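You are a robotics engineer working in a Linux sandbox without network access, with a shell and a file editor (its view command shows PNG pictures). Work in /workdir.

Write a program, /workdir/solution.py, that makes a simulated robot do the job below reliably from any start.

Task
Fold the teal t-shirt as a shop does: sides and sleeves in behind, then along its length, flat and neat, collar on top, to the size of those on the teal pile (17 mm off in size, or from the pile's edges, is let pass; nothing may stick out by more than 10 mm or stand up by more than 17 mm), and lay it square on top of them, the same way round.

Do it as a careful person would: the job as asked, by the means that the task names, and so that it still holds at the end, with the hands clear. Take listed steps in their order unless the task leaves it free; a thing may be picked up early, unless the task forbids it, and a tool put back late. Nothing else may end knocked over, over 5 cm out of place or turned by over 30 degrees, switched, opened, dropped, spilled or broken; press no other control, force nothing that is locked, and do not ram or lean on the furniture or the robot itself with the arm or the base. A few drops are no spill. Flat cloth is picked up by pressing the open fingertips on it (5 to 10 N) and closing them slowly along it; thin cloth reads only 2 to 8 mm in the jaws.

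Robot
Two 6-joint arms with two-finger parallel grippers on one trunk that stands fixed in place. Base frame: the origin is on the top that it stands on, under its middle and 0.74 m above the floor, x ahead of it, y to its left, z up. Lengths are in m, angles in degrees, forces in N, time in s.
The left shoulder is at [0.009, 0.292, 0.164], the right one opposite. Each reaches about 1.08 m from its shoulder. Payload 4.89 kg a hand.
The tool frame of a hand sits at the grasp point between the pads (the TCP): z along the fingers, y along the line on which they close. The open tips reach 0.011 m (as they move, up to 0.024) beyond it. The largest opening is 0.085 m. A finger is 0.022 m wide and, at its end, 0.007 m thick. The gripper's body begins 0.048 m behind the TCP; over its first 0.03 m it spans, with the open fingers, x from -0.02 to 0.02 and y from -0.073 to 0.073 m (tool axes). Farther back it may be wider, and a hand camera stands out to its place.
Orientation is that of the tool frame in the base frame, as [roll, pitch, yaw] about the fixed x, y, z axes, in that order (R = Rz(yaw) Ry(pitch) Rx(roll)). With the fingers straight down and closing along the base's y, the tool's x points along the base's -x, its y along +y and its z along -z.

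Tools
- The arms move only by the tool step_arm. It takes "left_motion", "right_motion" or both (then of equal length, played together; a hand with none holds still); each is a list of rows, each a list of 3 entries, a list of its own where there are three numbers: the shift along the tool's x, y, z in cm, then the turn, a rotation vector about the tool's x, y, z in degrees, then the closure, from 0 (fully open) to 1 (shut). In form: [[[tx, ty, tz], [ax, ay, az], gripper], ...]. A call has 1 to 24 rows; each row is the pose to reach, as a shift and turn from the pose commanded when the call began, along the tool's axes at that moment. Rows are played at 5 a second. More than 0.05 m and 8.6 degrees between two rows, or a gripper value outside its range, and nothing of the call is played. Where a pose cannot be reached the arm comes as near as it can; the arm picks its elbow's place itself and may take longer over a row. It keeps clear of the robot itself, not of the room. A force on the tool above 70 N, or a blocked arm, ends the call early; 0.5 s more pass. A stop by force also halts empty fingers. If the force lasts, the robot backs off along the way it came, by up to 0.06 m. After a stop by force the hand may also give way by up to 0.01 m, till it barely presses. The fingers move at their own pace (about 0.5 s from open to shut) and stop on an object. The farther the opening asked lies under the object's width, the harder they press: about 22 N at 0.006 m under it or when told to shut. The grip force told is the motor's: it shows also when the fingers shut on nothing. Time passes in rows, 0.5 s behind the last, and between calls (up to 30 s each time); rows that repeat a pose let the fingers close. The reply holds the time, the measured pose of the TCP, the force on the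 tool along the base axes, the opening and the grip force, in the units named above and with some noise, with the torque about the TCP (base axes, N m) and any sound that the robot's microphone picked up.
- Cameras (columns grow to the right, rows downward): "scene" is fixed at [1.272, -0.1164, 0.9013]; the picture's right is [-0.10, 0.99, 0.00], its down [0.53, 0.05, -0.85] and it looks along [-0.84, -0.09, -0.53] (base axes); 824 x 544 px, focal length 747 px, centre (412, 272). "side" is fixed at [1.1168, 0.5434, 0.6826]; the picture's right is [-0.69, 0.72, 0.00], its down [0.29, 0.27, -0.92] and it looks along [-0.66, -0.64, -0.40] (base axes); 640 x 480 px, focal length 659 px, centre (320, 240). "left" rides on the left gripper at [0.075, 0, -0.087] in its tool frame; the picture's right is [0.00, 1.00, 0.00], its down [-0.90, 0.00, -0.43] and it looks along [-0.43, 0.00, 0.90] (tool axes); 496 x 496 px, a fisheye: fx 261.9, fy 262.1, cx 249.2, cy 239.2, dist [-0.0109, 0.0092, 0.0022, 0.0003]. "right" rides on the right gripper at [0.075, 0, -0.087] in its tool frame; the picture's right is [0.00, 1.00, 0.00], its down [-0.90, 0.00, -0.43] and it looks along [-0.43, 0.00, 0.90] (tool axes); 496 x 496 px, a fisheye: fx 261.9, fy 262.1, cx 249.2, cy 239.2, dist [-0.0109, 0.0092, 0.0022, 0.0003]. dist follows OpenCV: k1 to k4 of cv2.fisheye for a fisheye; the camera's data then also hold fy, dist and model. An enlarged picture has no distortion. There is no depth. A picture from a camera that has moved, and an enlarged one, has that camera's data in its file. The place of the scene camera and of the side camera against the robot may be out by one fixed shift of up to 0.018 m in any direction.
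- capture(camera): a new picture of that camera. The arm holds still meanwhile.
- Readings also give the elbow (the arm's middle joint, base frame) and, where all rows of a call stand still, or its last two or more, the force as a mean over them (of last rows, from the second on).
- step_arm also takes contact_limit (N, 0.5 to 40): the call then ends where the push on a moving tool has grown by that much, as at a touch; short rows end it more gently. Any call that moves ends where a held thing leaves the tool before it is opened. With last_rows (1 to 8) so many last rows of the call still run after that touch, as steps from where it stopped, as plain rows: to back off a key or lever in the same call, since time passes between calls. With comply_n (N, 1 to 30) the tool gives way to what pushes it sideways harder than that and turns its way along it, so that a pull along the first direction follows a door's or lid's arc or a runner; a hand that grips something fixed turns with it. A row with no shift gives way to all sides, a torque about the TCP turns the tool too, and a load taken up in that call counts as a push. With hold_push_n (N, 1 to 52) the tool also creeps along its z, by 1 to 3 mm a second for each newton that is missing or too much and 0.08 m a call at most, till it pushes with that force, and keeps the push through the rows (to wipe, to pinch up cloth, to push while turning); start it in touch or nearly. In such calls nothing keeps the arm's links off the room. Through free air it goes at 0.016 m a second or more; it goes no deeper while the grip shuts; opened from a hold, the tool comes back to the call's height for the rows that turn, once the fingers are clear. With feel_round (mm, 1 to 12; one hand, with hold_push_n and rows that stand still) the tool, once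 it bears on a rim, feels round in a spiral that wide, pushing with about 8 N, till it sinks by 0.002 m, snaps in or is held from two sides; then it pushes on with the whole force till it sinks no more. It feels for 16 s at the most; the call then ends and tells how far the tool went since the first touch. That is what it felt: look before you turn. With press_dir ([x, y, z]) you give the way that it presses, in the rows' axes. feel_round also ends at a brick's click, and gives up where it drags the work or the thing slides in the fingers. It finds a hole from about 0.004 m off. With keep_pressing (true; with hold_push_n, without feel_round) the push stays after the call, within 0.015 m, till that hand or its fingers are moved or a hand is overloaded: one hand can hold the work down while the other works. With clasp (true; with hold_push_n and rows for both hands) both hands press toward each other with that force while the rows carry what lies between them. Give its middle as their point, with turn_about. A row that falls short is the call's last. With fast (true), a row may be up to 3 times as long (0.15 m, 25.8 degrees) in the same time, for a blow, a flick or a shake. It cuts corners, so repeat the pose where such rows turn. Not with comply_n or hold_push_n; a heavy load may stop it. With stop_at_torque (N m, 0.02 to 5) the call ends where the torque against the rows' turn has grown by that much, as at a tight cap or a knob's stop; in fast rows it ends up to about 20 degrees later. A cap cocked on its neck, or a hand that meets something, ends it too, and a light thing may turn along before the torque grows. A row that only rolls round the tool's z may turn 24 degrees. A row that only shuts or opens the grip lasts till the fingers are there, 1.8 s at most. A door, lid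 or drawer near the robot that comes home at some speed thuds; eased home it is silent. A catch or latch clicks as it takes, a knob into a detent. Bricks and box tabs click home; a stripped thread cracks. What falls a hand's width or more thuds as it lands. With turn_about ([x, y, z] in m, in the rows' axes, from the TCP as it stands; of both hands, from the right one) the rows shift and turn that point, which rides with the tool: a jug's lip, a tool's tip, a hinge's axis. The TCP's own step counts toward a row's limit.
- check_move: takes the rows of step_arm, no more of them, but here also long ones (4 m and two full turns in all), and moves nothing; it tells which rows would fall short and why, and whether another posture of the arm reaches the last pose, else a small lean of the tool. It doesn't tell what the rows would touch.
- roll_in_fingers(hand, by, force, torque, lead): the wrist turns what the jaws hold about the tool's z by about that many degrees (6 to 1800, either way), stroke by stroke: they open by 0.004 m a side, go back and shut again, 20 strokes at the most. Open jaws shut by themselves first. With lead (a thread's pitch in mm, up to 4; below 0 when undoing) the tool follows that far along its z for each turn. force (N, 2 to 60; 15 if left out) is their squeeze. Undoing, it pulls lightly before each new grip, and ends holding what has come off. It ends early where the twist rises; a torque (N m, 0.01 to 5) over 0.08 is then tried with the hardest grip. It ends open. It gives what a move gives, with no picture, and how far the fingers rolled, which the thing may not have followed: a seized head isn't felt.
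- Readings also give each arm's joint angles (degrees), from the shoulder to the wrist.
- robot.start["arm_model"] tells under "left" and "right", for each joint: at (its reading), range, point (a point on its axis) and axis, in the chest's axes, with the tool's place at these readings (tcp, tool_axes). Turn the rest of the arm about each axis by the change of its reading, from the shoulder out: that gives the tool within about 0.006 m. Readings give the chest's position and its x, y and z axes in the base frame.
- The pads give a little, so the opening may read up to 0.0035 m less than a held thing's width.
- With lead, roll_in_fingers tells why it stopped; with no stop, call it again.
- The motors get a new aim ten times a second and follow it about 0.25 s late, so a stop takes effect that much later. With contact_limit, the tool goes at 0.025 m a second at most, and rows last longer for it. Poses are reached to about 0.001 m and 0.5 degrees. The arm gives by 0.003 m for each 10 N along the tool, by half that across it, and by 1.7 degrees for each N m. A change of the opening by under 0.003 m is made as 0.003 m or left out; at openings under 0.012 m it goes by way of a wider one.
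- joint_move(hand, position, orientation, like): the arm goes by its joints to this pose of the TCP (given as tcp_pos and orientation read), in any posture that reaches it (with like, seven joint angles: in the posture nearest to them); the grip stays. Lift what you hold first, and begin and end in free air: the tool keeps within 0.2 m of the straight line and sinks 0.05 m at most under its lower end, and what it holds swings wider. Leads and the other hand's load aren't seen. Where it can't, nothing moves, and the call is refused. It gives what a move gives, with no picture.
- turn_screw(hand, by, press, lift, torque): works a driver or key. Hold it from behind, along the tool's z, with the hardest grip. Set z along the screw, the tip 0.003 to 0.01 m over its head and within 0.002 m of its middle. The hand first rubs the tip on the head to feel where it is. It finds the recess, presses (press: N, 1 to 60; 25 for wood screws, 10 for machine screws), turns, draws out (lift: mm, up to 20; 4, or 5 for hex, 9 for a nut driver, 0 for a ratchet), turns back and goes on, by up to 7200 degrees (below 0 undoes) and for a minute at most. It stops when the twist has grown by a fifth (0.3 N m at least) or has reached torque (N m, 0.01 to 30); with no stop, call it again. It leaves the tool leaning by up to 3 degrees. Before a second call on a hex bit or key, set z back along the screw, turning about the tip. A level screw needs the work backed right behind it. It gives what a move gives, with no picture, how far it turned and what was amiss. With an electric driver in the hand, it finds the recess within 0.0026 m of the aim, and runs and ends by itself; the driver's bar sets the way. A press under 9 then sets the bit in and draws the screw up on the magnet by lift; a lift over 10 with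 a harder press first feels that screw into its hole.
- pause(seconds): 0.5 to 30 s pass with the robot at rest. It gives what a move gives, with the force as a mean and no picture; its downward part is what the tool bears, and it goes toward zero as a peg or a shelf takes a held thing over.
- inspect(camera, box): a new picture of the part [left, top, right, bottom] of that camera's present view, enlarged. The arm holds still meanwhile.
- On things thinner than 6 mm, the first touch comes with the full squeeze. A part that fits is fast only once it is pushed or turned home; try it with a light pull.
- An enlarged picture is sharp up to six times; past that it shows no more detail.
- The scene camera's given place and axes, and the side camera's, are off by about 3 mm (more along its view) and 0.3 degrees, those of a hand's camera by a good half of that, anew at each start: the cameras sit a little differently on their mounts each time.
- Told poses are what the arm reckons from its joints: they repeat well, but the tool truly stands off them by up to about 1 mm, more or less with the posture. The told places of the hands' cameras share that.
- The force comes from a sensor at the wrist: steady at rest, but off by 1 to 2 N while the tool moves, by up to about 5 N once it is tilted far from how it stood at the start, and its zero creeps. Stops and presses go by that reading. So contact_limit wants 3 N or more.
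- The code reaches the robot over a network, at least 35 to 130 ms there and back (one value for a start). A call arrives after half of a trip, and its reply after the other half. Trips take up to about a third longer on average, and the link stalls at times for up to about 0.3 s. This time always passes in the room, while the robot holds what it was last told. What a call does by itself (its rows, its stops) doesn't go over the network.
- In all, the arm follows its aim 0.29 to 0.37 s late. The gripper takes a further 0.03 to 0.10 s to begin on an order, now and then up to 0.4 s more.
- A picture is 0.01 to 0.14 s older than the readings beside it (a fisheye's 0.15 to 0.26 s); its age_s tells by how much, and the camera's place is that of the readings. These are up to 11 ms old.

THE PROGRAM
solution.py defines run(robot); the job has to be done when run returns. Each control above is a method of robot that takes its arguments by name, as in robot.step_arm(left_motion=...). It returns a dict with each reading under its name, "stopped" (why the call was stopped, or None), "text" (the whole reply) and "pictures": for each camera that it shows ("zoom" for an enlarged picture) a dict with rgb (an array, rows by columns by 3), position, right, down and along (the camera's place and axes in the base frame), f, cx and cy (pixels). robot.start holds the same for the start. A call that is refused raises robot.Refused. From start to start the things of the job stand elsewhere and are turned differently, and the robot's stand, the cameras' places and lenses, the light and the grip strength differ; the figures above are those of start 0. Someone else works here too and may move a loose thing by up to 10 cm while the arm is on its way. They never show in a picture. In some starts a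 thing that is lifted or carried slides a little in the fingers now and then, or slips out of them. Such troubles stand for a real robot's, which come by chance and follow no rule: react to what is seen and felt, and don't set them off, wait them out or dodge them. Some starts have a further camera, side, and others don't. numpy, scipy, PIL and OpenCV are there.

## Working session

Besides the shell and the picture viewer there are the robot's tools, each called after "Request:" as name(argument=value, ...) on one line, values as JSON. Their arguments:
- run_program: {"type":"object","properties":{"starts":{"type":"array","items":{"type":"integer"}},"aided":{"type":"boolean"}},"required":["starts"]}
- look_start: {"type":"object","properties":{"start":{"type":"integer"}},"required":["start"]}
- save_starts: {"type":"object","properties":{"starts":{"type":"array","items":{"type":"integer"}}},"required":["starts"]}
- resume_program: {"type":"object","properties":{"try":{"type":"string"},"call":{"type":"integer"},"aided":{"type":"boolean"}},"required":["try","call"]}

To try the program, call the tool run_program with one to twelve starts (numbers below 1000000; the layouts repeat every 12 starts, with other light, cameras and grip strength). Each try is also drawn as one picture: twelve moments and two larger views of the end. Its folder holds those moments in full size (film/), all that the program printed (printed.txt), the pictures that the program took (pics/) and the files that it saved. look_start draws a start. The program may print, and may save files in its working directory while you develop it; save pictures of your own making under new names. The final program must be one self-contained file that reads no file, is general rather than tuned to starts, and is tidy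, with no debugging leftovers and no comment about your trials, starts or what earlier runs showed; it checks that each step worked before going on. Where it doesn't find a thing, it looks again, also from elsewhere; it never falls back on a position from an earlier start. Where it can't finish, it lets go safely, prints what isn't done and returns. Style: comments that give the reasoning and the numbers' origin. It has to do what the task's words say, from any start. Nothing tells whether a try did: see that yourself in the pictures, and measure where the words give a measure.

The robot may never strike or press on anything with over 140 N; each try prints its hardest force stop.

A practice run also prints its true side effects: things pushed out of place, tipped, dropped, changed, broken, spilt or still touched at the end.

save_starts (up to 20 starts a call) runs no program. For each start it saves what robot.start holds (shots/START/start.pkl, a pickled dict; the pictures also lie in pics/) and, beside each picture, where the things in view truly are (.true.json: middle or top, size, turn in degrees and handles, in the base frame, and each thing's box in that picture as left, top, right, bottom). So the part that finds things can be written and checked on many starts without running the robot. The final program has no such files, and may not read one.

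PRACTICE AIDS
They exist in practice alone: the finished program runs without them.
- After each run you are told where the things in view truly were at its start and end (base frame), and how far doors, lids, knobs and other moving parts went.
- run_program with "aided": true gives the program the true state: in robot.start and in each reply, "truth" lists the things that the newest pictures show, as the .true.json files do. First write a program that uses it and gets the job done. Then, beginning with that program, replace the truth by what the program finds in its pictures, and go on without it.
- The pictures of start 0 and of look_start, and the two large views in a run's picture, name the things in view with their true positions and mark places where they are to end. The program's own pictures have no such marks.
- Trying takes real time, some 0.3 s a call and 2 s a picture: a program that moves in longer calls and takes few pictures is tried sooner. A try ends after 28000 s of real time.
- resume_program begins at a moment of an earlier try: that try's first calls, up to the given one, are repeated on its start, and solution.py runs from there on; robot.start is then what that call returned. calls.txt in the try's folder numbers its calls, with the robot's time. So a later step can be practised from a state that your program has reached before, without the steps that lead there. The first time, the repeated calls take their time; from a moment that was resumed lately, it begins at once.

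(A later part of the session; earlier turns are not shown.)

```bash
cd /workdir; ls; ls dev src; cat dev/build.sh; wc -l src/*.py; cat src/arm.py
```

```text
dev
old
pics
runs
shots
solution.py
src
start0
tmp
dev:
base.py
build.sh
cam.py
col.py
debug.py
e1.py
e2.py
e3.py
e4.py
e5.py
e6.py
fake.py
fitc.py
fitc2.py
keys.py
kin.py
lib.py
mk.sh
mont.py
r0.py
r1.py
r2.py
r3.py
r4.py
t1.py
t2.py
var.py
vis.py
vs.py

src:
arm.py
job.py
see.py
cd /workdir; cat src/arm.py src/see.py src/job.py dev/keys.py dev/debug.py dev/var.py $1 > solution.py
  395 src/arm.py
  464 src/job.py
  241 src/see.py
 1100 total
"""Fold the teal t-shirt as a shop does and lay it on the pile.

The shirt is shaken out by laying it down from two corners until it lies flat on its
face; its sides, then its length are folded; the packet is turned the pile's way round,
hung from both hands and laid on the pile. Every step ends with a look from a hand camera.

Places and directions on the top are complex numbers, x + iy in the base frame (m).
"""
import cv2
import numpy as np
from scipy.spatial import cKDTree
from scipy.spatial.transform import Rotation

HANDS = ('left', 'right')
SIDE = {'left': 1, 'right': -1}
OTHER = {'left': 'right', 'right': 'left'}
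UP = np.array([0.0, 0.0, 1.0])


class Trouble(Exception):
    """A step did not work; the hands let go and the job goes on from what is then seen."""


def norm(v):
    return np.linalg.norm(v, axis=-1)


def unit(v):
    return v / np.maximum(norm(v), 1e-9)[..., None]


def way(z):
    """The direction of a complex number, as one of length 1."""
    return z / np.maximum(np.abs(z), 1e-9)


def degrees(z):
    return np.degrees(np.angle(z))


def heading(angle):
    return np.exp(1j * np.radians(angle))


def xy(z):
    return np.stack([np.real(z), np.imag(z)], -1)


# ---------------------------------------------------------------- the arms' geometry

TIP = 0.024          # the shut fingertips end this far beyond the TCP
WIDEST = 0.085       # the largest opening


def pose(place, z, yaw=0.0, lean=0j, opening=0.0):
    """A hand's pose: shut fingertips' x, y, z, yaw, lean in x and y, opening.

    At yaw 0 the jaws close along y and the camera is on the robot's side. The lean points
    where the fingertips point and is as long as the tilt from upright in degrees.
    """
    return np.array([place.real, place.imag, z, yaw, lean.real, lean.imag, opening])


def axes(poses):
    """The tool's axes (as columns) for each pose."""
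    c, s = np.cos(np.radians(poses[..., 3])), np.sin(np.radians(poses[..., 3]))
    o = 0 * c
    upright = np.stack([np.stack(row, -1) for row in ((-c, -s, o), (-s, c, o), (o, o, o - 1))], -2)
    tilt = np.radians(np.stack([poses[..., 5], -poses[..., 4], o], -1))
    return Rotation.from_rotvec(tilt.reshape(-1, 3)).as_matrix().reshape(upright.shape) @ upright


def drawn_back(opening):
    """How much shorter open fingers are than shut ones: 0.057 m links give the 0.013 m told."""
    return 0.057 - np.sqrt(0.057 ** 2 - (max(opening, 0.01) / 2 - 0.005) ** 2)


# The robot stops short of itself but does not say how to get round, and does not guard its
# grippers from each other. So moves are checked on a model of rods, with the link lengths of
# arm_model and radii read off the pictures: base, shoulder, upper arm, elbow, forearm, two
# wrist links, flange, gripper, fingers, camera and the box opposite the camera.
RADII = np.array([.105, .09, .08, .09, .055, .05, .052, .048, .028, .015, .025, .025])
OWN_PAIRS = np.array([(i, j) for i in range(3) for j in range(6, 12)] + [(4, 10), (4, 11)]).T
BASE = 0.06 + 0.42j                                  # the left arm's; the right one is opposite
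MAST = np.array([[0.0, 0.0, 0.0], [-0.06, 0.0, 1.0]])


def rod_gap(a, b):
    """The least distance between line segments a and b."""
    def dot(p, q):
        return np.einsum('...k,...k->...', p, q)
    u, v, w = a[..., 1, :] - a[..., 0, :], b[..., 1, :] - b[..., 0, :], a[..., 0, :] - b[..., 0, :]
    uu, uv, vv, uw, vw = dot(u, u) + 1e-9, dot(u, v), dot(v, v) + 1e-9, dot(u, w), dot(v, w)
    s = np.clip((uv * vw - vv * uw) / (uu * vv - uv * uv + 1e-12), 0, 1)
    t = np.clip((uv * s + vw) / vv, 0, 1)
    s = np.clip((uv * t - uw) / uu, 0, 1)
    return norm(w + s[..., None] * u - t[..., None] * v)


def arm_rods(hand, poses):
    """One arm's rods for each pose (elbow up), and the squared depth to which it breaks limits."""
    mirror = np.array([1, SIDE[hand], 1.0])
    x, y, z = np.moveaxis(axes(poses), -1, 0) * mirror
    tip = poses[:, :3] * mirror
    base = np.array([BASE.real, BASE.imag, 0.164]) + 0 * tip
    flange = tip - 0.266 * z
    radius = norm((flange - base)[:, :2])
    swing = (np.arctan2((flange - base)[:, 1], (flange - base)[:, 0])
             + np.arcsin(np.minimum(1, 0.1335 / radius)))
    out = np.stack([np.cos(swing), np.sin(swing), 0 * swing], -1)
    across = np.cross(UP, out)
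    link = np.cross(z, across)
    wrist = flange - 0.1 * unit(link)
    ahead, above = ((wrist - base) * out).sum(-1), (wrist - base)[:, 2]
    reach = np.hypot(ahead, above)
    bend = np.arccos(np.clip((reach ** 2 - 0.425 ** 2 - 0.392 ** 2) / (2 * 0.425 * 0.392), -1, 1))
    rise = np.arctan2(ahead, above) - np.arctan2(0.392 * np.sin(bend), 0.425 + 0.392 * np.cos(bend))
    elbow = base + 0.425 * (out * np.sin(rise)[:, None] + UP * np.cos(rise)[:, None])
    body, jaw = (0.04 + 0.1 * poses[:, 6:]) * y, poses[:, 6:] / 2 * y
    rods = mirror * np.stack([np.stack(ends, 1) for ends in (
        (base - 0.16 * UP, base + 0.01 * UP),
        (base, base - 0.16 * across),
        (base - 0.138 * across, elbow - 0.138 * across),
        (elbow - 0.02 * across, elbow - 0.15 * across),
        (elbow - 0.007 * across, wrist + 0.127 * across),
        (wrist + 0.13 * across, wrist),
        (wrist - 0.01 * unit(link), flange),
        (flange - 0.02 * z, flange + 0.13 * z),
        (tip - 0.09 * z - body, tip - 0.09 * z + body),
        (tip - 0.03 * z - jaw, tip - 0.03 * z + jaw),
        (tip - 0.115 * z + 0.075 * x, tip - 0.13 * z + 0.03 * x),
        (tip - 0.14 * z - 0.05 * x, tip - 0.14 * z))], 1)
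    i, j = OWN_PAIRS
    depth = np.c_[
        RADII[i] + RADII[j] - rod_gap(rods[:, i], rods[:, j]),
        0.145 - rod_gap(rods[:, 0], rods[:, 5]),
        RADII[2:] + 0.02 - rod_gap(rods[:, 2:], MAST),
        -0.15 - rods[:, 2:5, :, 0].min(-1),                        # a wall may stand behind
        rods[:, 4:, :, 0].max(-1) + RADII[4:] - 0.69,              # and one ahead
        (RADII + 0.004 - rods[..., 2].min(-1))[:, [5, 6, 7, 8, 10, 11]],      # the top
        0.18 - radius, reach - 0.79, 0.16 - reach,                 # folded up or stretched out
        0.2 * (0.4 - norm(link)),                                  # the wrist's dead point
        0.002 * (np.abs(SIDE[hand] * poses[:, 3] - np.degrees(swing)) - 155),
        0.003 * (norm(poses[:, 4:6]) - 62)]
    return rods, (np.maximum(depth, 0) ** 2).sum(1)


def overlap(left, right):
    """The squared depth to which the two arms' rods run into each other."""
    depth = RADII[:, None] + RADII - rod_gap(left[:, :, None], right[:, None])
    return (np.maximum(depth, 0) ** 2).sum((1, 2))


def strain(rows):
    """How deep (m) each row of poses for both hands breaks any limit; 0 where it is clear."""
    (left, a), (right, b) = arm_rods('left', rows['left']), arm_rods('right', rows['right'])
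    return np.sqrt(a + b + overlap(left, right))


def relax(rows, hands, freedom):
    """Lean the given hands, in place and smoothly over 5 rows, till the rows are clear.

    The fingertips stay where they are; `freedom` is 0 for a row that must not change.
    Returns the worst strain that is left.
    """
    leans = [(hand, k) for hand in hands for k in (4, 5)]
    index = np.arange(len(freedom))
    spread = np.maximum(0, 1 - np.abs(index[:, None] - index) / 5)
    for _ in range(25):
        now = strain(rows)
        bad = np.flatnonzero((now > 0.001) & (freedom > 0))
        if not len(bad):
            break
        probe = {hand: np.tile(rows[hand][bad], (len(leans), 1, 1)) for hand in HANDS}
        for n, (hand, k) in enumerate(leans):
            probe[hand][n, :, k] += 0.5
        probed = strain({hand: probe[hand].reshape(-1, 7) for hand in HANDS})
        slope = (probed.reshape(len(leans), -1) - now[bad]).T / 0.5
        step = -unit(slope) * np.minimum(6, (now[bad] + 0.002) / np.maximum(norm(slope), 1e-5))[:, None]
        weight = spread[:, bad] * now[bad] / now[bad].max()
        change = weight @ step / np.maximum(weight.sum(1), 1e-9)[:, None]
        for n, (hand, k) in enumerate(leans):
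            rows[hand][:, k] += change[:, n] * spread[:, bad].max(1) * freedom
    return strain(rows)[freedom > 0].max(initial=0)


def grips(hand, place, inward, opening, like=0.0, leeway=20.0):
    """Poses on the top whose jaws close within `leeway` degrees of `inward`, best first.

    The inner finger comes down on `place`. Both fingertips have to touch, so the hand may
    only tilt about the closing line. Best is upright, along `inward`, with a yaw near `like`.
    """
    off, turn, tilt = (grid.ravel() for grid in np.meshgrid(
        np.linspace(-leeway, leeway, 5), np.arange(-360, 361, 180), np.arange(-48, 49, 6.0)))
    yaw = degrees(inward) - 90 + off + turn
    poses = np.c_[xy(place - opening / 2 * inward * heading(off)),
                  0.011 * np.abs(np.sin(np.radians(tilt))),        # a finger's half width dips
                  yaw, xy(tilt * heading(yaw)), np.full(len(yaw), opening)]
    cost = (off / 20) ** 2 + (tilt / 22) ** 2 + ((yaw - like) / 90) ** 2
    clear = arm_rods(hand, poses)[1] + arm_rods(hand, poses + [0, 0, 0.06, 0, 0, 0, 0])[1] < 1e-6
    best = np.flatnonzero(clear)[np.argsort(cost[clear])][:60]
    return poses[best], cost[best]


# ---------------------------------------------------------------- moving the arms

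class Arms:
    """Turns lists of poses into rows of step_arm and keeps track of where the hands are."""

    def __init__(self, robot):
        self.robot = robot
        self.reply = robot.start
        self.pose = {hand: pose(0j, 0, opening=min(WIDEST, self.width(hand))) for hand in HANDS}
        self.aim = {}
        for hand in HANDS:
            self.take_reading(hand)

    def take_reading(self, hand):
        """Take the measured pose as the commanded one, as the robot does after a stop."""
        tcp = np.array(self.reply[hand + '_tcp_pos'], float)
        tool = Rotation.from_euler('xyz', self.reply[hand + '_orientation'], degrees=True).as_matrix()
        self.aim[hand] = (tcp, tool)
        lean = way(complex(*tool[:2, 2])) * np.degrees(np.arccos(np.clip(-tool[2, 2], -1, 1)))
        upright = Rotation.from_rotvec([-lean.imag, lean.real, 0], degrees=True).apply(tool[:, 0])
        joints = self.reply[hand + '_joint angles']
        wound = SIDE[hand] * (joints[6] - joints[0])       # tells which turn the yaw is in
        yaw = (degrees(-complex(*upright[:2])) - wound + 180) % 360 - 180 + wound
        tip = tcp + TIP * tool[:, 2]
        self.pose[hand] = pose(complex(*tip[:2]), tip[2], yaw, lean, self.pose[hand][6])

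    def place(self, hand):
        return complex(*self.pose[hand][:2])

    def height(self, hand):
        return self.pose[hand][2]

    def force(self, hand):
        return np.array(self.reply[hand + '_contact_force'], float)

    def width(self, hand):
        return self.reply[hand + '_gripper_width']

    def moved(self, hand, by=0j, up=0.0, lean=None, opening=None):
        """The hand's present pose with some changes."""
        new = self.pose[hand] + pose(by, up)
        if lean is not None:
            new[4:6] = xy(lean)
        if opening is not None:
            new[6] = opening
        return new

    def plan(self, ways, step=0.047, exact=0, start=None):
        """Rows through the waypoints, `step` apart (one value, or one for each leg).

        The last `exact` waypoints keep their lean. Returns the rows and their worst strain.
        """
        start = start or self.pose
        ways = {hand: list(np.atleast_2d(points)) for hand, points in ways.items()}
        legs = max(map(len, ways.values()))
        points = {hand: [start[hand]] + ways.get(hand, []) for hand in HANDS}
        points = {hand: p + p[-1:] * (legs + 1 - len(p)) for hand, p in points.items()}
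        rows, ends = {hand: [start[hand]] for hand in HANDS}, [0]
        for leg, length in enumerate(np.broadcast_to(step, legs)):
            change = {hand: points[hand][leg + 1] - points[hand][leg] for hand in HANDS}
            count = int(np.ceil(max(0.1, *(max(norm(c[:3]) / length, norm(c[3:6]) / 8.4)
                                           for c in change.values()))))
            for hand in HANDS:       # the opening changes at once: in steps the jaws would flutter
                rows[hand] += [np.r_[(points[hand][leg] + change[hand] * k / count)[:6],
                                     points[hand][leg + 1][6]] for k in range(1, count + 1)]
            ends.append(ends[-1] + count)
        rows = {hand: np.array(rows[hand]) for hand in HANDS}
        index = np.arange(ends[-1] + 1)
        freedom = np.minimum(1, index / 1.5)
        if exact:
            freedom = np.minimum(freedom, np.clip((ends[-exact] - index) / 1.5, 0, 1))
        return rows, relax(rows, list(ways), freedom)

    def move(self, ways, step=0.047, exact=0, **options):
        """Move the hands through their waypoints; returns whether a contact_limit ended it."""
        rows, worst = self.plan(ways, step, exact)
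        if worst > 0.002: log('STRAIN', worst, [rows[h][strain(rows).argmax()] for h in HANDS])  #D
        if worst > 0.02:
            raise Trouble('the arms have no clear way')
        aims = {hand: [(*self.aim[hand], None)] for hand in ways}
        for i in range(1, len(rows['left'])):
            legs = {}
            for hand in ways:
                tcp, tool, _ = aims[hand][-1]
                new = axes(rows[hand][i])
                legs[hand] = (tcp, tool, rows[hand][i, :3] - TIP * new[:, 2] - tcp,
                              Rotation.from_matrix(tool.T @ new).as_rotvec())
            # Leaning can take a row past the 0.05 m and 8.6 degrees allowed: then split it.
            parts = int(np.ceil(max(0.1, *(max(norm(shift) / 0.0497, np.degrees(norm(turn)) / 8.55)
                                           for _, _, shift, turn in legs.values()))))
            for hand, (tcp, tool, shift, turn) in legs.items():
                aims[hand] += [(tcp + shift * k, tool @ Rotation.from_rotvec(turn * k).as_matrix(),
                                rows[hand][i, 6]) for k in np.arange(1, parts + 1) / parts]
        for first in range(1, len(aims[next(iter(ways))]), 24):
            if self.play({hand: aims[hand][first:first + 24] for hand in ways}, options):
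                return True
        for hand in ways:
            self.pose[hand] = rows[hand][-1]
        return False

    def play(self, aims, options):
        """One call of step_arm; returns whether a contact_limit ended it."""
        motions = {}
        for hand, rows in aims.items():
            origin, frame = self.aim[hand]
            motions[hand + '_motion'] = [
                [(100 * frame.T @ (tcp - origin)).tolist(),
                 Rotation.from_matrix(frame.T @ tool).as_rotvec(degrees=True).tolist(),
                 float(1 - opening / WIDEST)] for tcp, tool, opening in rows]
        try:
            self.reply = self.robot.step_arm(**motions, **options)
        except self.robot.Refused as refusal:
            for hand in aims:
                self.take_reading(hand)
            raise Trouble(f'a move was refused: {refusal}')
        for hand, rows in aims.items():
            self.aim[hand], self.pose[hand][6] = rows[-1][:2], rows[-1][2]
        missed = max(norm(self.aim[hand][0] - self.reply[hand + '_tcp_pos']) for hand in aims)
        stopped = self.reply['stopped']
        log_step(self, aims, missed)  #D
        if stopped or missed > 0.02:
            for hand in aims:
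                self.take_reading(hand)
            if not (stopped and 'contact_limit' in options):
                raise Trouble(stopped or 'a hand fell short of its aim')
        return bool(stopped)

    def choose(self, wanted):
        """The best grips (hand: arguments of `grips`) that keep the arms apart, or None."""
        poses, costs, rods = {}, {}, {}
        for hand in HANDS:
            poses[hand], costs[hand] = (grips(hand, *wanted[hand]) if hand in wanted
                                        else (self.pose[hand][None], np.zeros(1)))
            if not len(costs[hand]):
                return None
            rods[hand] = arm_rods(hand, poses[hand])[0]
        total = costs['left'][:, None] + costs['right']
        order = np.argsort(total.ravel())
        for first in range(0, len(order), 200):
            i, j = np.unravel_index(order[first:first + 200], total.shape)
            clear = np.flatnonzero(overlap(rods['left'][i], rods['right'][j]) < 1e-6)
            if len(clear):
                return {hand: poses[hand][k[clear[0]]] for hand, k in zip(HANDS, (i, j)) if hand in wanted}
        return None

    def pinch(self, wanted, thickness=0.002, hover=0.08):
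        """Press the open fingertips on the cloth with 7 N and shut them along it."""
        chosen = self.choose(wanted)
        if chosen is None:
            raise Trouble('the cloth is out of reach')
        inward = {hand: way(wanted[hand][0] - complex(*grip[:2])) for hand, grip in chosen.items()}

        def at(hand, z, shut=False):
            grip = chosen[hand].copy()
            if shut:        # the hand follows the outer finger in, so the inner one does not drag the cloth
                grip += pose(inward[hand] * grip[6] / 2 * V.get('scoop', 1), 0, opening=-grip[6])
            grip[2] += z - drawn_back(grip[6]) * np.cos(np.radians(norm(grip[4:6])))
            return grip
        self.move({hand: [self.moved(hand, up=max(0, hover - self.height(hand)), opening=grip[6])]
                   + [at(hand, z) for z in (hover, thickness + 0.013, thickness + 0.003, thickness)]
                   for hand, grip in chosen.items()}, exact=3)
        # The arm gives 0.003 m for each 10 N, so the force felt tells how much lower to go.
        level = {hand: thickness + np.clip((self.force(hand)[2] - 7) / 3300, -0.003, 0.02) for hand in chosen}
        self.move({hand: [at(hand, level[hand]), at(hand, level[hand], shut=True)] for hand in chosen}, exact=2)
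        log('pinched', [(h, round(self.width(h), 4)) for h in chosen])  #D

    def press(self, hand, where, force):
        """Set the fingertips down at the pose `where` or below, till they bear about `force`."""
        start = where + pose(0j, -drawn_back(where[6]))
        self.move({hand: [self.moved(hand, up=max(0, 0.12 - self.height(hand)), opening=where[6]),
                          start + pose(0j, 0.07), start]}, exact=2)
        unloaded = self.force(hand)[2]
        for _ in range(14):
            load = self.force(hand)[2] - unloaded
            if load > 0.7 * force:
                return
            self.move({hand: self.moved(hand, up=-0.004 if load < 0.8 else -0.002)}, exact=1)
        raise Trouble('the fingers found nothing to press on')

    def let_go(self, towards):
        """Open a little and slide off the cloth (hand: direction), which smooths the pinch out."""
        self.move({hand: [self.moved(hand, by * toward, up, opening=self.width(hand) + 0.018)
                          for by, up in ((0, 0), (0.03, 0), (0.045, 0.06))]
                   for hand, toward in towards.items()}, step=[0.02, 0.02, 0.035])

    def picture(self, hand, box=None):
        reply = self.robot.capture(camera=hand) if box is None else self.robot.inspect(camera=hand, box=box)
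        self.seen = reply.get('truth')  #D
        return next(iter(reply['pictures'].values()))
```

```bash
cd /workdir; cat src/see.py
```

```text
# ---------------------------------------------------------------- seeing

CELL = 0.0012        # an enlarged picture of the whole shirt has about this much to a pixel
SPACING = 0.002      # between the points of an outline


def project(picture, places, z):
    """The pixels of places at height z, and whether the picture shows them."""
    offset = np.dstack([np.real(places), np.imag(places), z + 0 * np.real(places)]) - picture['position']
    x, y, depth = (offset @ np.asarray(picture[axis]) for axis in ('right', 'down', 'along'))
    if picture.get('model') == 'fisheye':
        angle = np.arctan2(np.hypot(x, y), depth)
        bent = angle * np.polyval([*picture['dist'][::-1], 1], angle ** 2)
        scale, shown = bent / np.maximum(np.hypot(x, y), 1e-9), angle < 1.08
    else:
        scale, shown = 1 / np.maximum(depth, 1e-6), depth > 0.01
    u = picture['cx'] + picture['f'] * x * scale
    v = picture['cy'] + picture.get('fy', picture['f']) * y * scale
    rows, columns = picture['rgb'].shape[:2]
    return u, v, shown & (u >= 0) & (u <= columns - 1) & (v >= 0) & (v <= rows - 1)


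def area(line):
    """The area inside a closed line, positive where it runs anticlockwise."""
    return np.sum(np.conj(line) * np.roll(line, -1)).imag / 2


def resample(corners):
    """Evenly spaced points along a closed line, anticlockwise."""
    corners = corners if area(corners) > 0 else corners[::-1]
    closed = np.r_[corners, corners[0]]
    run = np.r_[0, np.cumsum(np.abs(np.diff(closed)))]
    return np.interp(np.arange(0, run[-1], SPACING), run, closed)


def tangents(line):
    return way(np.roll(line, -3) - np.roll(line, 3))


def symmetric(half):
    """The whole outline of a shape from the corners of its left half."""
    return resample(np.r_[half, np.conj(half[::-1])])


def distance_to(polygon, places):
    """How far each place lies outside the polygon (below 0 inside)."""
    contour = xy(polygon).astype(np.float32)
    return -np.array([cv2.pointPolygonTest(contour, (p.real, p.imag), True) for p in np.atleast_1d(places)])


def hull(places):
    return cv2.convexHull(xy(places).astype(np.float32))[:, 0] @ np.array([1, 1j])


class View:
    """Pictures from one place, laid flat on the level z around `centre`, and sorted by colour."""

    def __init__(self, pictures, z, centre, half, cell=CELL):
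        self.z, self.cell, self.corner = z, cell, centre + half
        self.eye = np.asarray(pictures[0]['position'])
        self.grid = (self.corner - np.arange(0, 2 * half.real, cell)[:, None]
                     - 1j * np.arange(0, 2 * half.imag, cell))
        self.rgb = np.zeros((*self.grid.shape, 3), np.uint8)
        self.shown = np.zeros(self.grid.shape, bool)
        for picture in pictures:          # the enlarged one comes last and covers the wide one
            u, v, shown = project(picture, self.grid, z)
            laid = cv2.remap(picture['rgb'], u.astype(np.float32), v.astype(np.float32), cv2.INTER_LINEAR)
            self.rgb[shown] = laid[shown]
            self.shown |= shown
        # Log ratios to green do not depend on brightness; the grey top takes out the colour cast.
        level = cv2.GaussianBlur(self.rgb.astype(np.float32), (0, 0), 0.8) + 2
        red, blue = np.log(level[..., 0] / level[..., 1]), np.log(level[..., 2] / level[..., 1])
        top = (level[..., 1] > 60) & (red > -0.15) & (blue > -0.45) & (self.grid.real < 0.5)
        if top.sum() > 100:
            top &= red - blue <= np.percentile((red - blue)[top], 60)
            red, blue = red - np.median(red[top]), blue - np.median(blue[top])
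        # Measured so (red, blue): teal (-0.6, 0.05), the arms' blue caps (-0.3, 0.13), the
        # print's cheese (0.1, -0.7) and crust (0.27, -0.6), floor tiles (0.4, -0.5).
        lit = level[..., 1] > 14
        self.teal = lit & (red + np.minimum(blue, 0) < -0.27) & (red < 0) & (blue < 0.03 - 0.17 * red)
        self.cheese = lit & (blue < -0.25) & (red < -0.3 * blue) & (red >= 0)
        self.crust = lit & (blue < -0.28) & (red < -0.6 * blue) & (red >= -0.3 * blue)
        self.floor = lit & (red > 0.2) & (red >= -0.6 * blue)
        near_cheese = cv2.distanceTransform((~self.cheese).astype(np.uint8), cv2.DIST_L2, 3) * cell
        self.crust &= near_cheese < 0.03

    def cells(self, places):
        """Column and row of places."""
        return np.round(xy((self.corner - places) / self.cell)[..., ::-1]).astype(np.int32)

    def inside(self, polygon):
        return cv2.fillPoly(np.zeros(self.grid.shape, np.uint8), [self.cells(polygon)], 1) > 0

    def covered_by(self, polygon, height):
        """What an upright block on that polygon hides on this view's level."""
        eye = complex(*self.eye[:2])
        return hull(np.concatenate([eye + (polygon - eye) * (self.eye[2] - self.z) / (self.eye[2] - z)
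                                    for z in (0, height)]))

    def outlines(self, mask, least):
        """The outer lines of the patches of more than `least` square metres, largest first."""
        mask = cv2.morphologyEx(mask.astype(np.uint8), cv2.MORPH_CLOSE, np.ones((3, 3)))
        mask = cv2.morphologyEx(mask, cv2.MORPH_OPEN, np.ones((3, 3)))
        found = []
        for contour in cv2.findContours(mask, cv2.RETR_EXTERNAL, cv2.CHAIN_APPROX_NONE)[0]:
            if cv2.contourArea(contour) * self.cell ** 2 > least:
                line = self.grid[contour[:, 0, 1], contour[:, 0, 0]]
                found.append(resample((np.roll(line, 1) + 2 * line + np.roll(line, -1)) / 4))
        return sorted(found, key=area, reverse=True)

    def cloth(self):
        return self.teal | self.cheese | self.crust

    def print_area(self, outline):
        """How much of the print's cheese shows inside an outline (square metres)."""
        return np.sum(self.cheese & self.inside(outline)) * self.cell ** 2


class Outline:
    """The line round a piece of cloth, to which patterns are fitted."""

    TURN = 0.012     # in matching, an edge that is a radian askew counts as this far off

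    def __init__(self, points):
        self.points, self.along = points, tangents(points)
        self.tree = cKDTree(np.c_[xy(points), xy(self.TURN * self.along)])

    def corners(self):
        """(place, direction into the cloth, angle) of each corner, judged over 0.024 m each way."""
        ahead, behind = (np.roll(self.points, k) - self.points for k in (-12, 12))
        angle = degrees(behind / ahead) % 360
        sharpest = np.min([np.roll(angle, k) for k in range(-8, 9)], axis=0)
        return [(self.points[i], way(ahead[i]) * heading(angle[i] / 2), angle[i])
                for i in np.flatnonzero((angle < 145) & (angle <= sharpest))]

    def fit(self, points, along, origin, turn, gates=(0.03, 0.02, 0.012, 0.008, 0.008)):
        """Shift and turn a pattern (origin + turn * points) onto the line, by nearest points.

        Returns origin, turn and how far each of the pattern's points is left from the line.
        """
        for gate in (*gates, None):
            placed = origin + turn * points
            off, nearest = self.tree.query(np.c_[xy(placed), xy(self.TURN * turn * along)])
            if gate is None:
                return origin, turn, off
            normal, middle = 1j * self.along[nearest], placed.mean()
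            weight = 1 / (1 + (off / gate) ** 4)
            system = np.c_[xy(normal), (10j * (placed - middle) / normal).real]
            target = ((self.points[nearest] - placed) / normal).real
            x, y, spin = np.linalg.solve((system.T * weight) @ system + np.eye(3), (system.T * weight) @ target)
            origin = middle + (origin - middle) * np.exp(10j * spin) + complex(x, y)
            turn = turn * np.exp(10j * spin)

    def outermost(self, place, outward, within):
        """The point near `place` that reaches farthest along `outward`, or None."""
        near = self.points[np.abs(self.points - place) < within]
        return near[np.argmax((near / outward).real)] if len(near) else None


def agreement(off):
    """1 for a pattern that lies on the line, falling to 0 as it is left more than 0.008 m off."""
    return np.mean(1 / (1 + (off / 0.008) ** 4))


# The flat shirt, measured from above. The real part runs from the hem's middle to the collar.
HEM, ARMPIT, CUFF, SLEEVE, NECK = 0.158j, 0.252 + 0.158j, 0.236 + 0.192j, 0.30 + 0.24j, 0.415 + 0.05j
SHIRT = symmetric(np.array([HEM, ARMPIT, CUFF, SLEEVE, 0.367 + 0.132j, 0.403 + 0.057j, NECK,
                            0.404 + 0.03j, 0.40 + 0.005j]))
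SHIRT_ALONG = tangents(SHIRT)


def around(corner, reach=0.11):
    """The pattern's points and tangents within `reach` of a corner along its edge."""
    index = (np.argmin(np.abs(SHIRT - corner)) + np.arange(-int(reach / SPACING), int(reach / SPACING) + 1))
    return SHIRT[index % len(SHIRT)], SHIRT_ALONG[index % len(SHIRT)]


class Corner:
    """A corner of the pattern as found on an outline, near where (origin, turn) expects it.

    The cloth shears by several degrees without a wrinkle, so each corner is fitted by itself.
    `score` tells how much of the edge on both sides of it has the pattern's shape.
    """

    def __init__(self, outline, corner, origin, turn, within):
        points, along = around(corner)
        middle = len(points) // 2
        inward = way(way(points[middle + 15] - corner) + way(points[middle - 15] - corner))
        self.score, self.place, self.inward = 0.0, None, turn * inward
        for place, bisector, _ in outline.corners():
            if abs(place - origin - turn * corner) > within:
                continue
            for guess in (turn, bisector / inward):
                at, turned, off = outline.fit(points, along, place - guess * corner, guess, (0.015, 0.01, 0.008))
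                tip = outline.outermost(at + turned * corner, -turned * inward, 0.02)
                if tip is not None and abs(degrees(turned / turn)) < 35 and agreement(off) > self.score:
                    self.score, self.place, self.inward = agreement(off), tip, turned * inward


def fit_shirt(outline):
    """Origin, turn and agreement of the whole pattern where it suits the outline best."""
    centre, fits = outline.points.mean(), []
    for turn in heading(np.arange(0, 360, 20)):
        origin, turn, off = outline.fit(SHIRT[::4], SHIRT_ALONG[::4], centre - turn * SHIRT.mean(), turn,
                                        (0.06, 0.04, 0.03, 0.02, 0.015, 0.015))
        fits.append((origin, turn, agreement(off / 2)))
    return max(fits, key=lambda fit: fit[2])


# A shirt of the pile seen from above, about its middle; the real part points to its collar.
PILE_HALF = 0.1145 + 0.0945j
PILE_BOX = np.array([PILE_HALF, -np.conj(PILE_HALF), -PILE_HALF, np.conj(PILE_HALF)])
PIZZA = symmetric(np.array([-0.108 + 0.002j, -0.021 + 0.043j, -0.018 + 0.048j, -0.012 + 0.05j,
                            -0.005 + 0.048j, -0.002 + 0.042j]))
PIZZA_ALONG = tangents(PIZZA)


def find_piles(view):
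    """(middle, direction of the collar) of each whole print with a folded shirt's worth of teal round it."""
    found, cloth = [], view.cloth()
    for line in view.outlines(view.cheese | view.crust, 0.003):
        patch = view.inside(line)
        if area(line) > 0.01 or min(np.sum(patch & view.crust), np.sum(patch & view.cheese)) < 10:
            continue
        turn = way(view.grid[patch & view.crust].mean() - view.grid[patch & view.cheese].mean())
        middle, turn, off = Outline(line).fit(PIZZA, PIZZA_ALONG, line.mean() - turn * PIZZA.mean(), turn)
        round_it = view.inside(middle + turn * PILE_BOX * 0.85) & view.shown & ~patch
        if agreement(off * 1.5) > 0.8 and cloth[round_it].mean() > 0.85:
            found.append((middle, turn))
    return found


def front_edge(view, y):
    """The x at which the top ends ahead of the robot around y, or None where no floor shows."""
    strip = view.shown & (np.abs(view.grid.imag - y) < 0.15)
    share = (view.floor & strip).sum(1) / np.maximum(strip.sum(1), 20)
    x = view.grid[:, 0].real
    beyond = x[(share > 0.5) & (x > 0.4)]
    return beyond.min() if len(beyond) * view.cell > 0.02 else None
```

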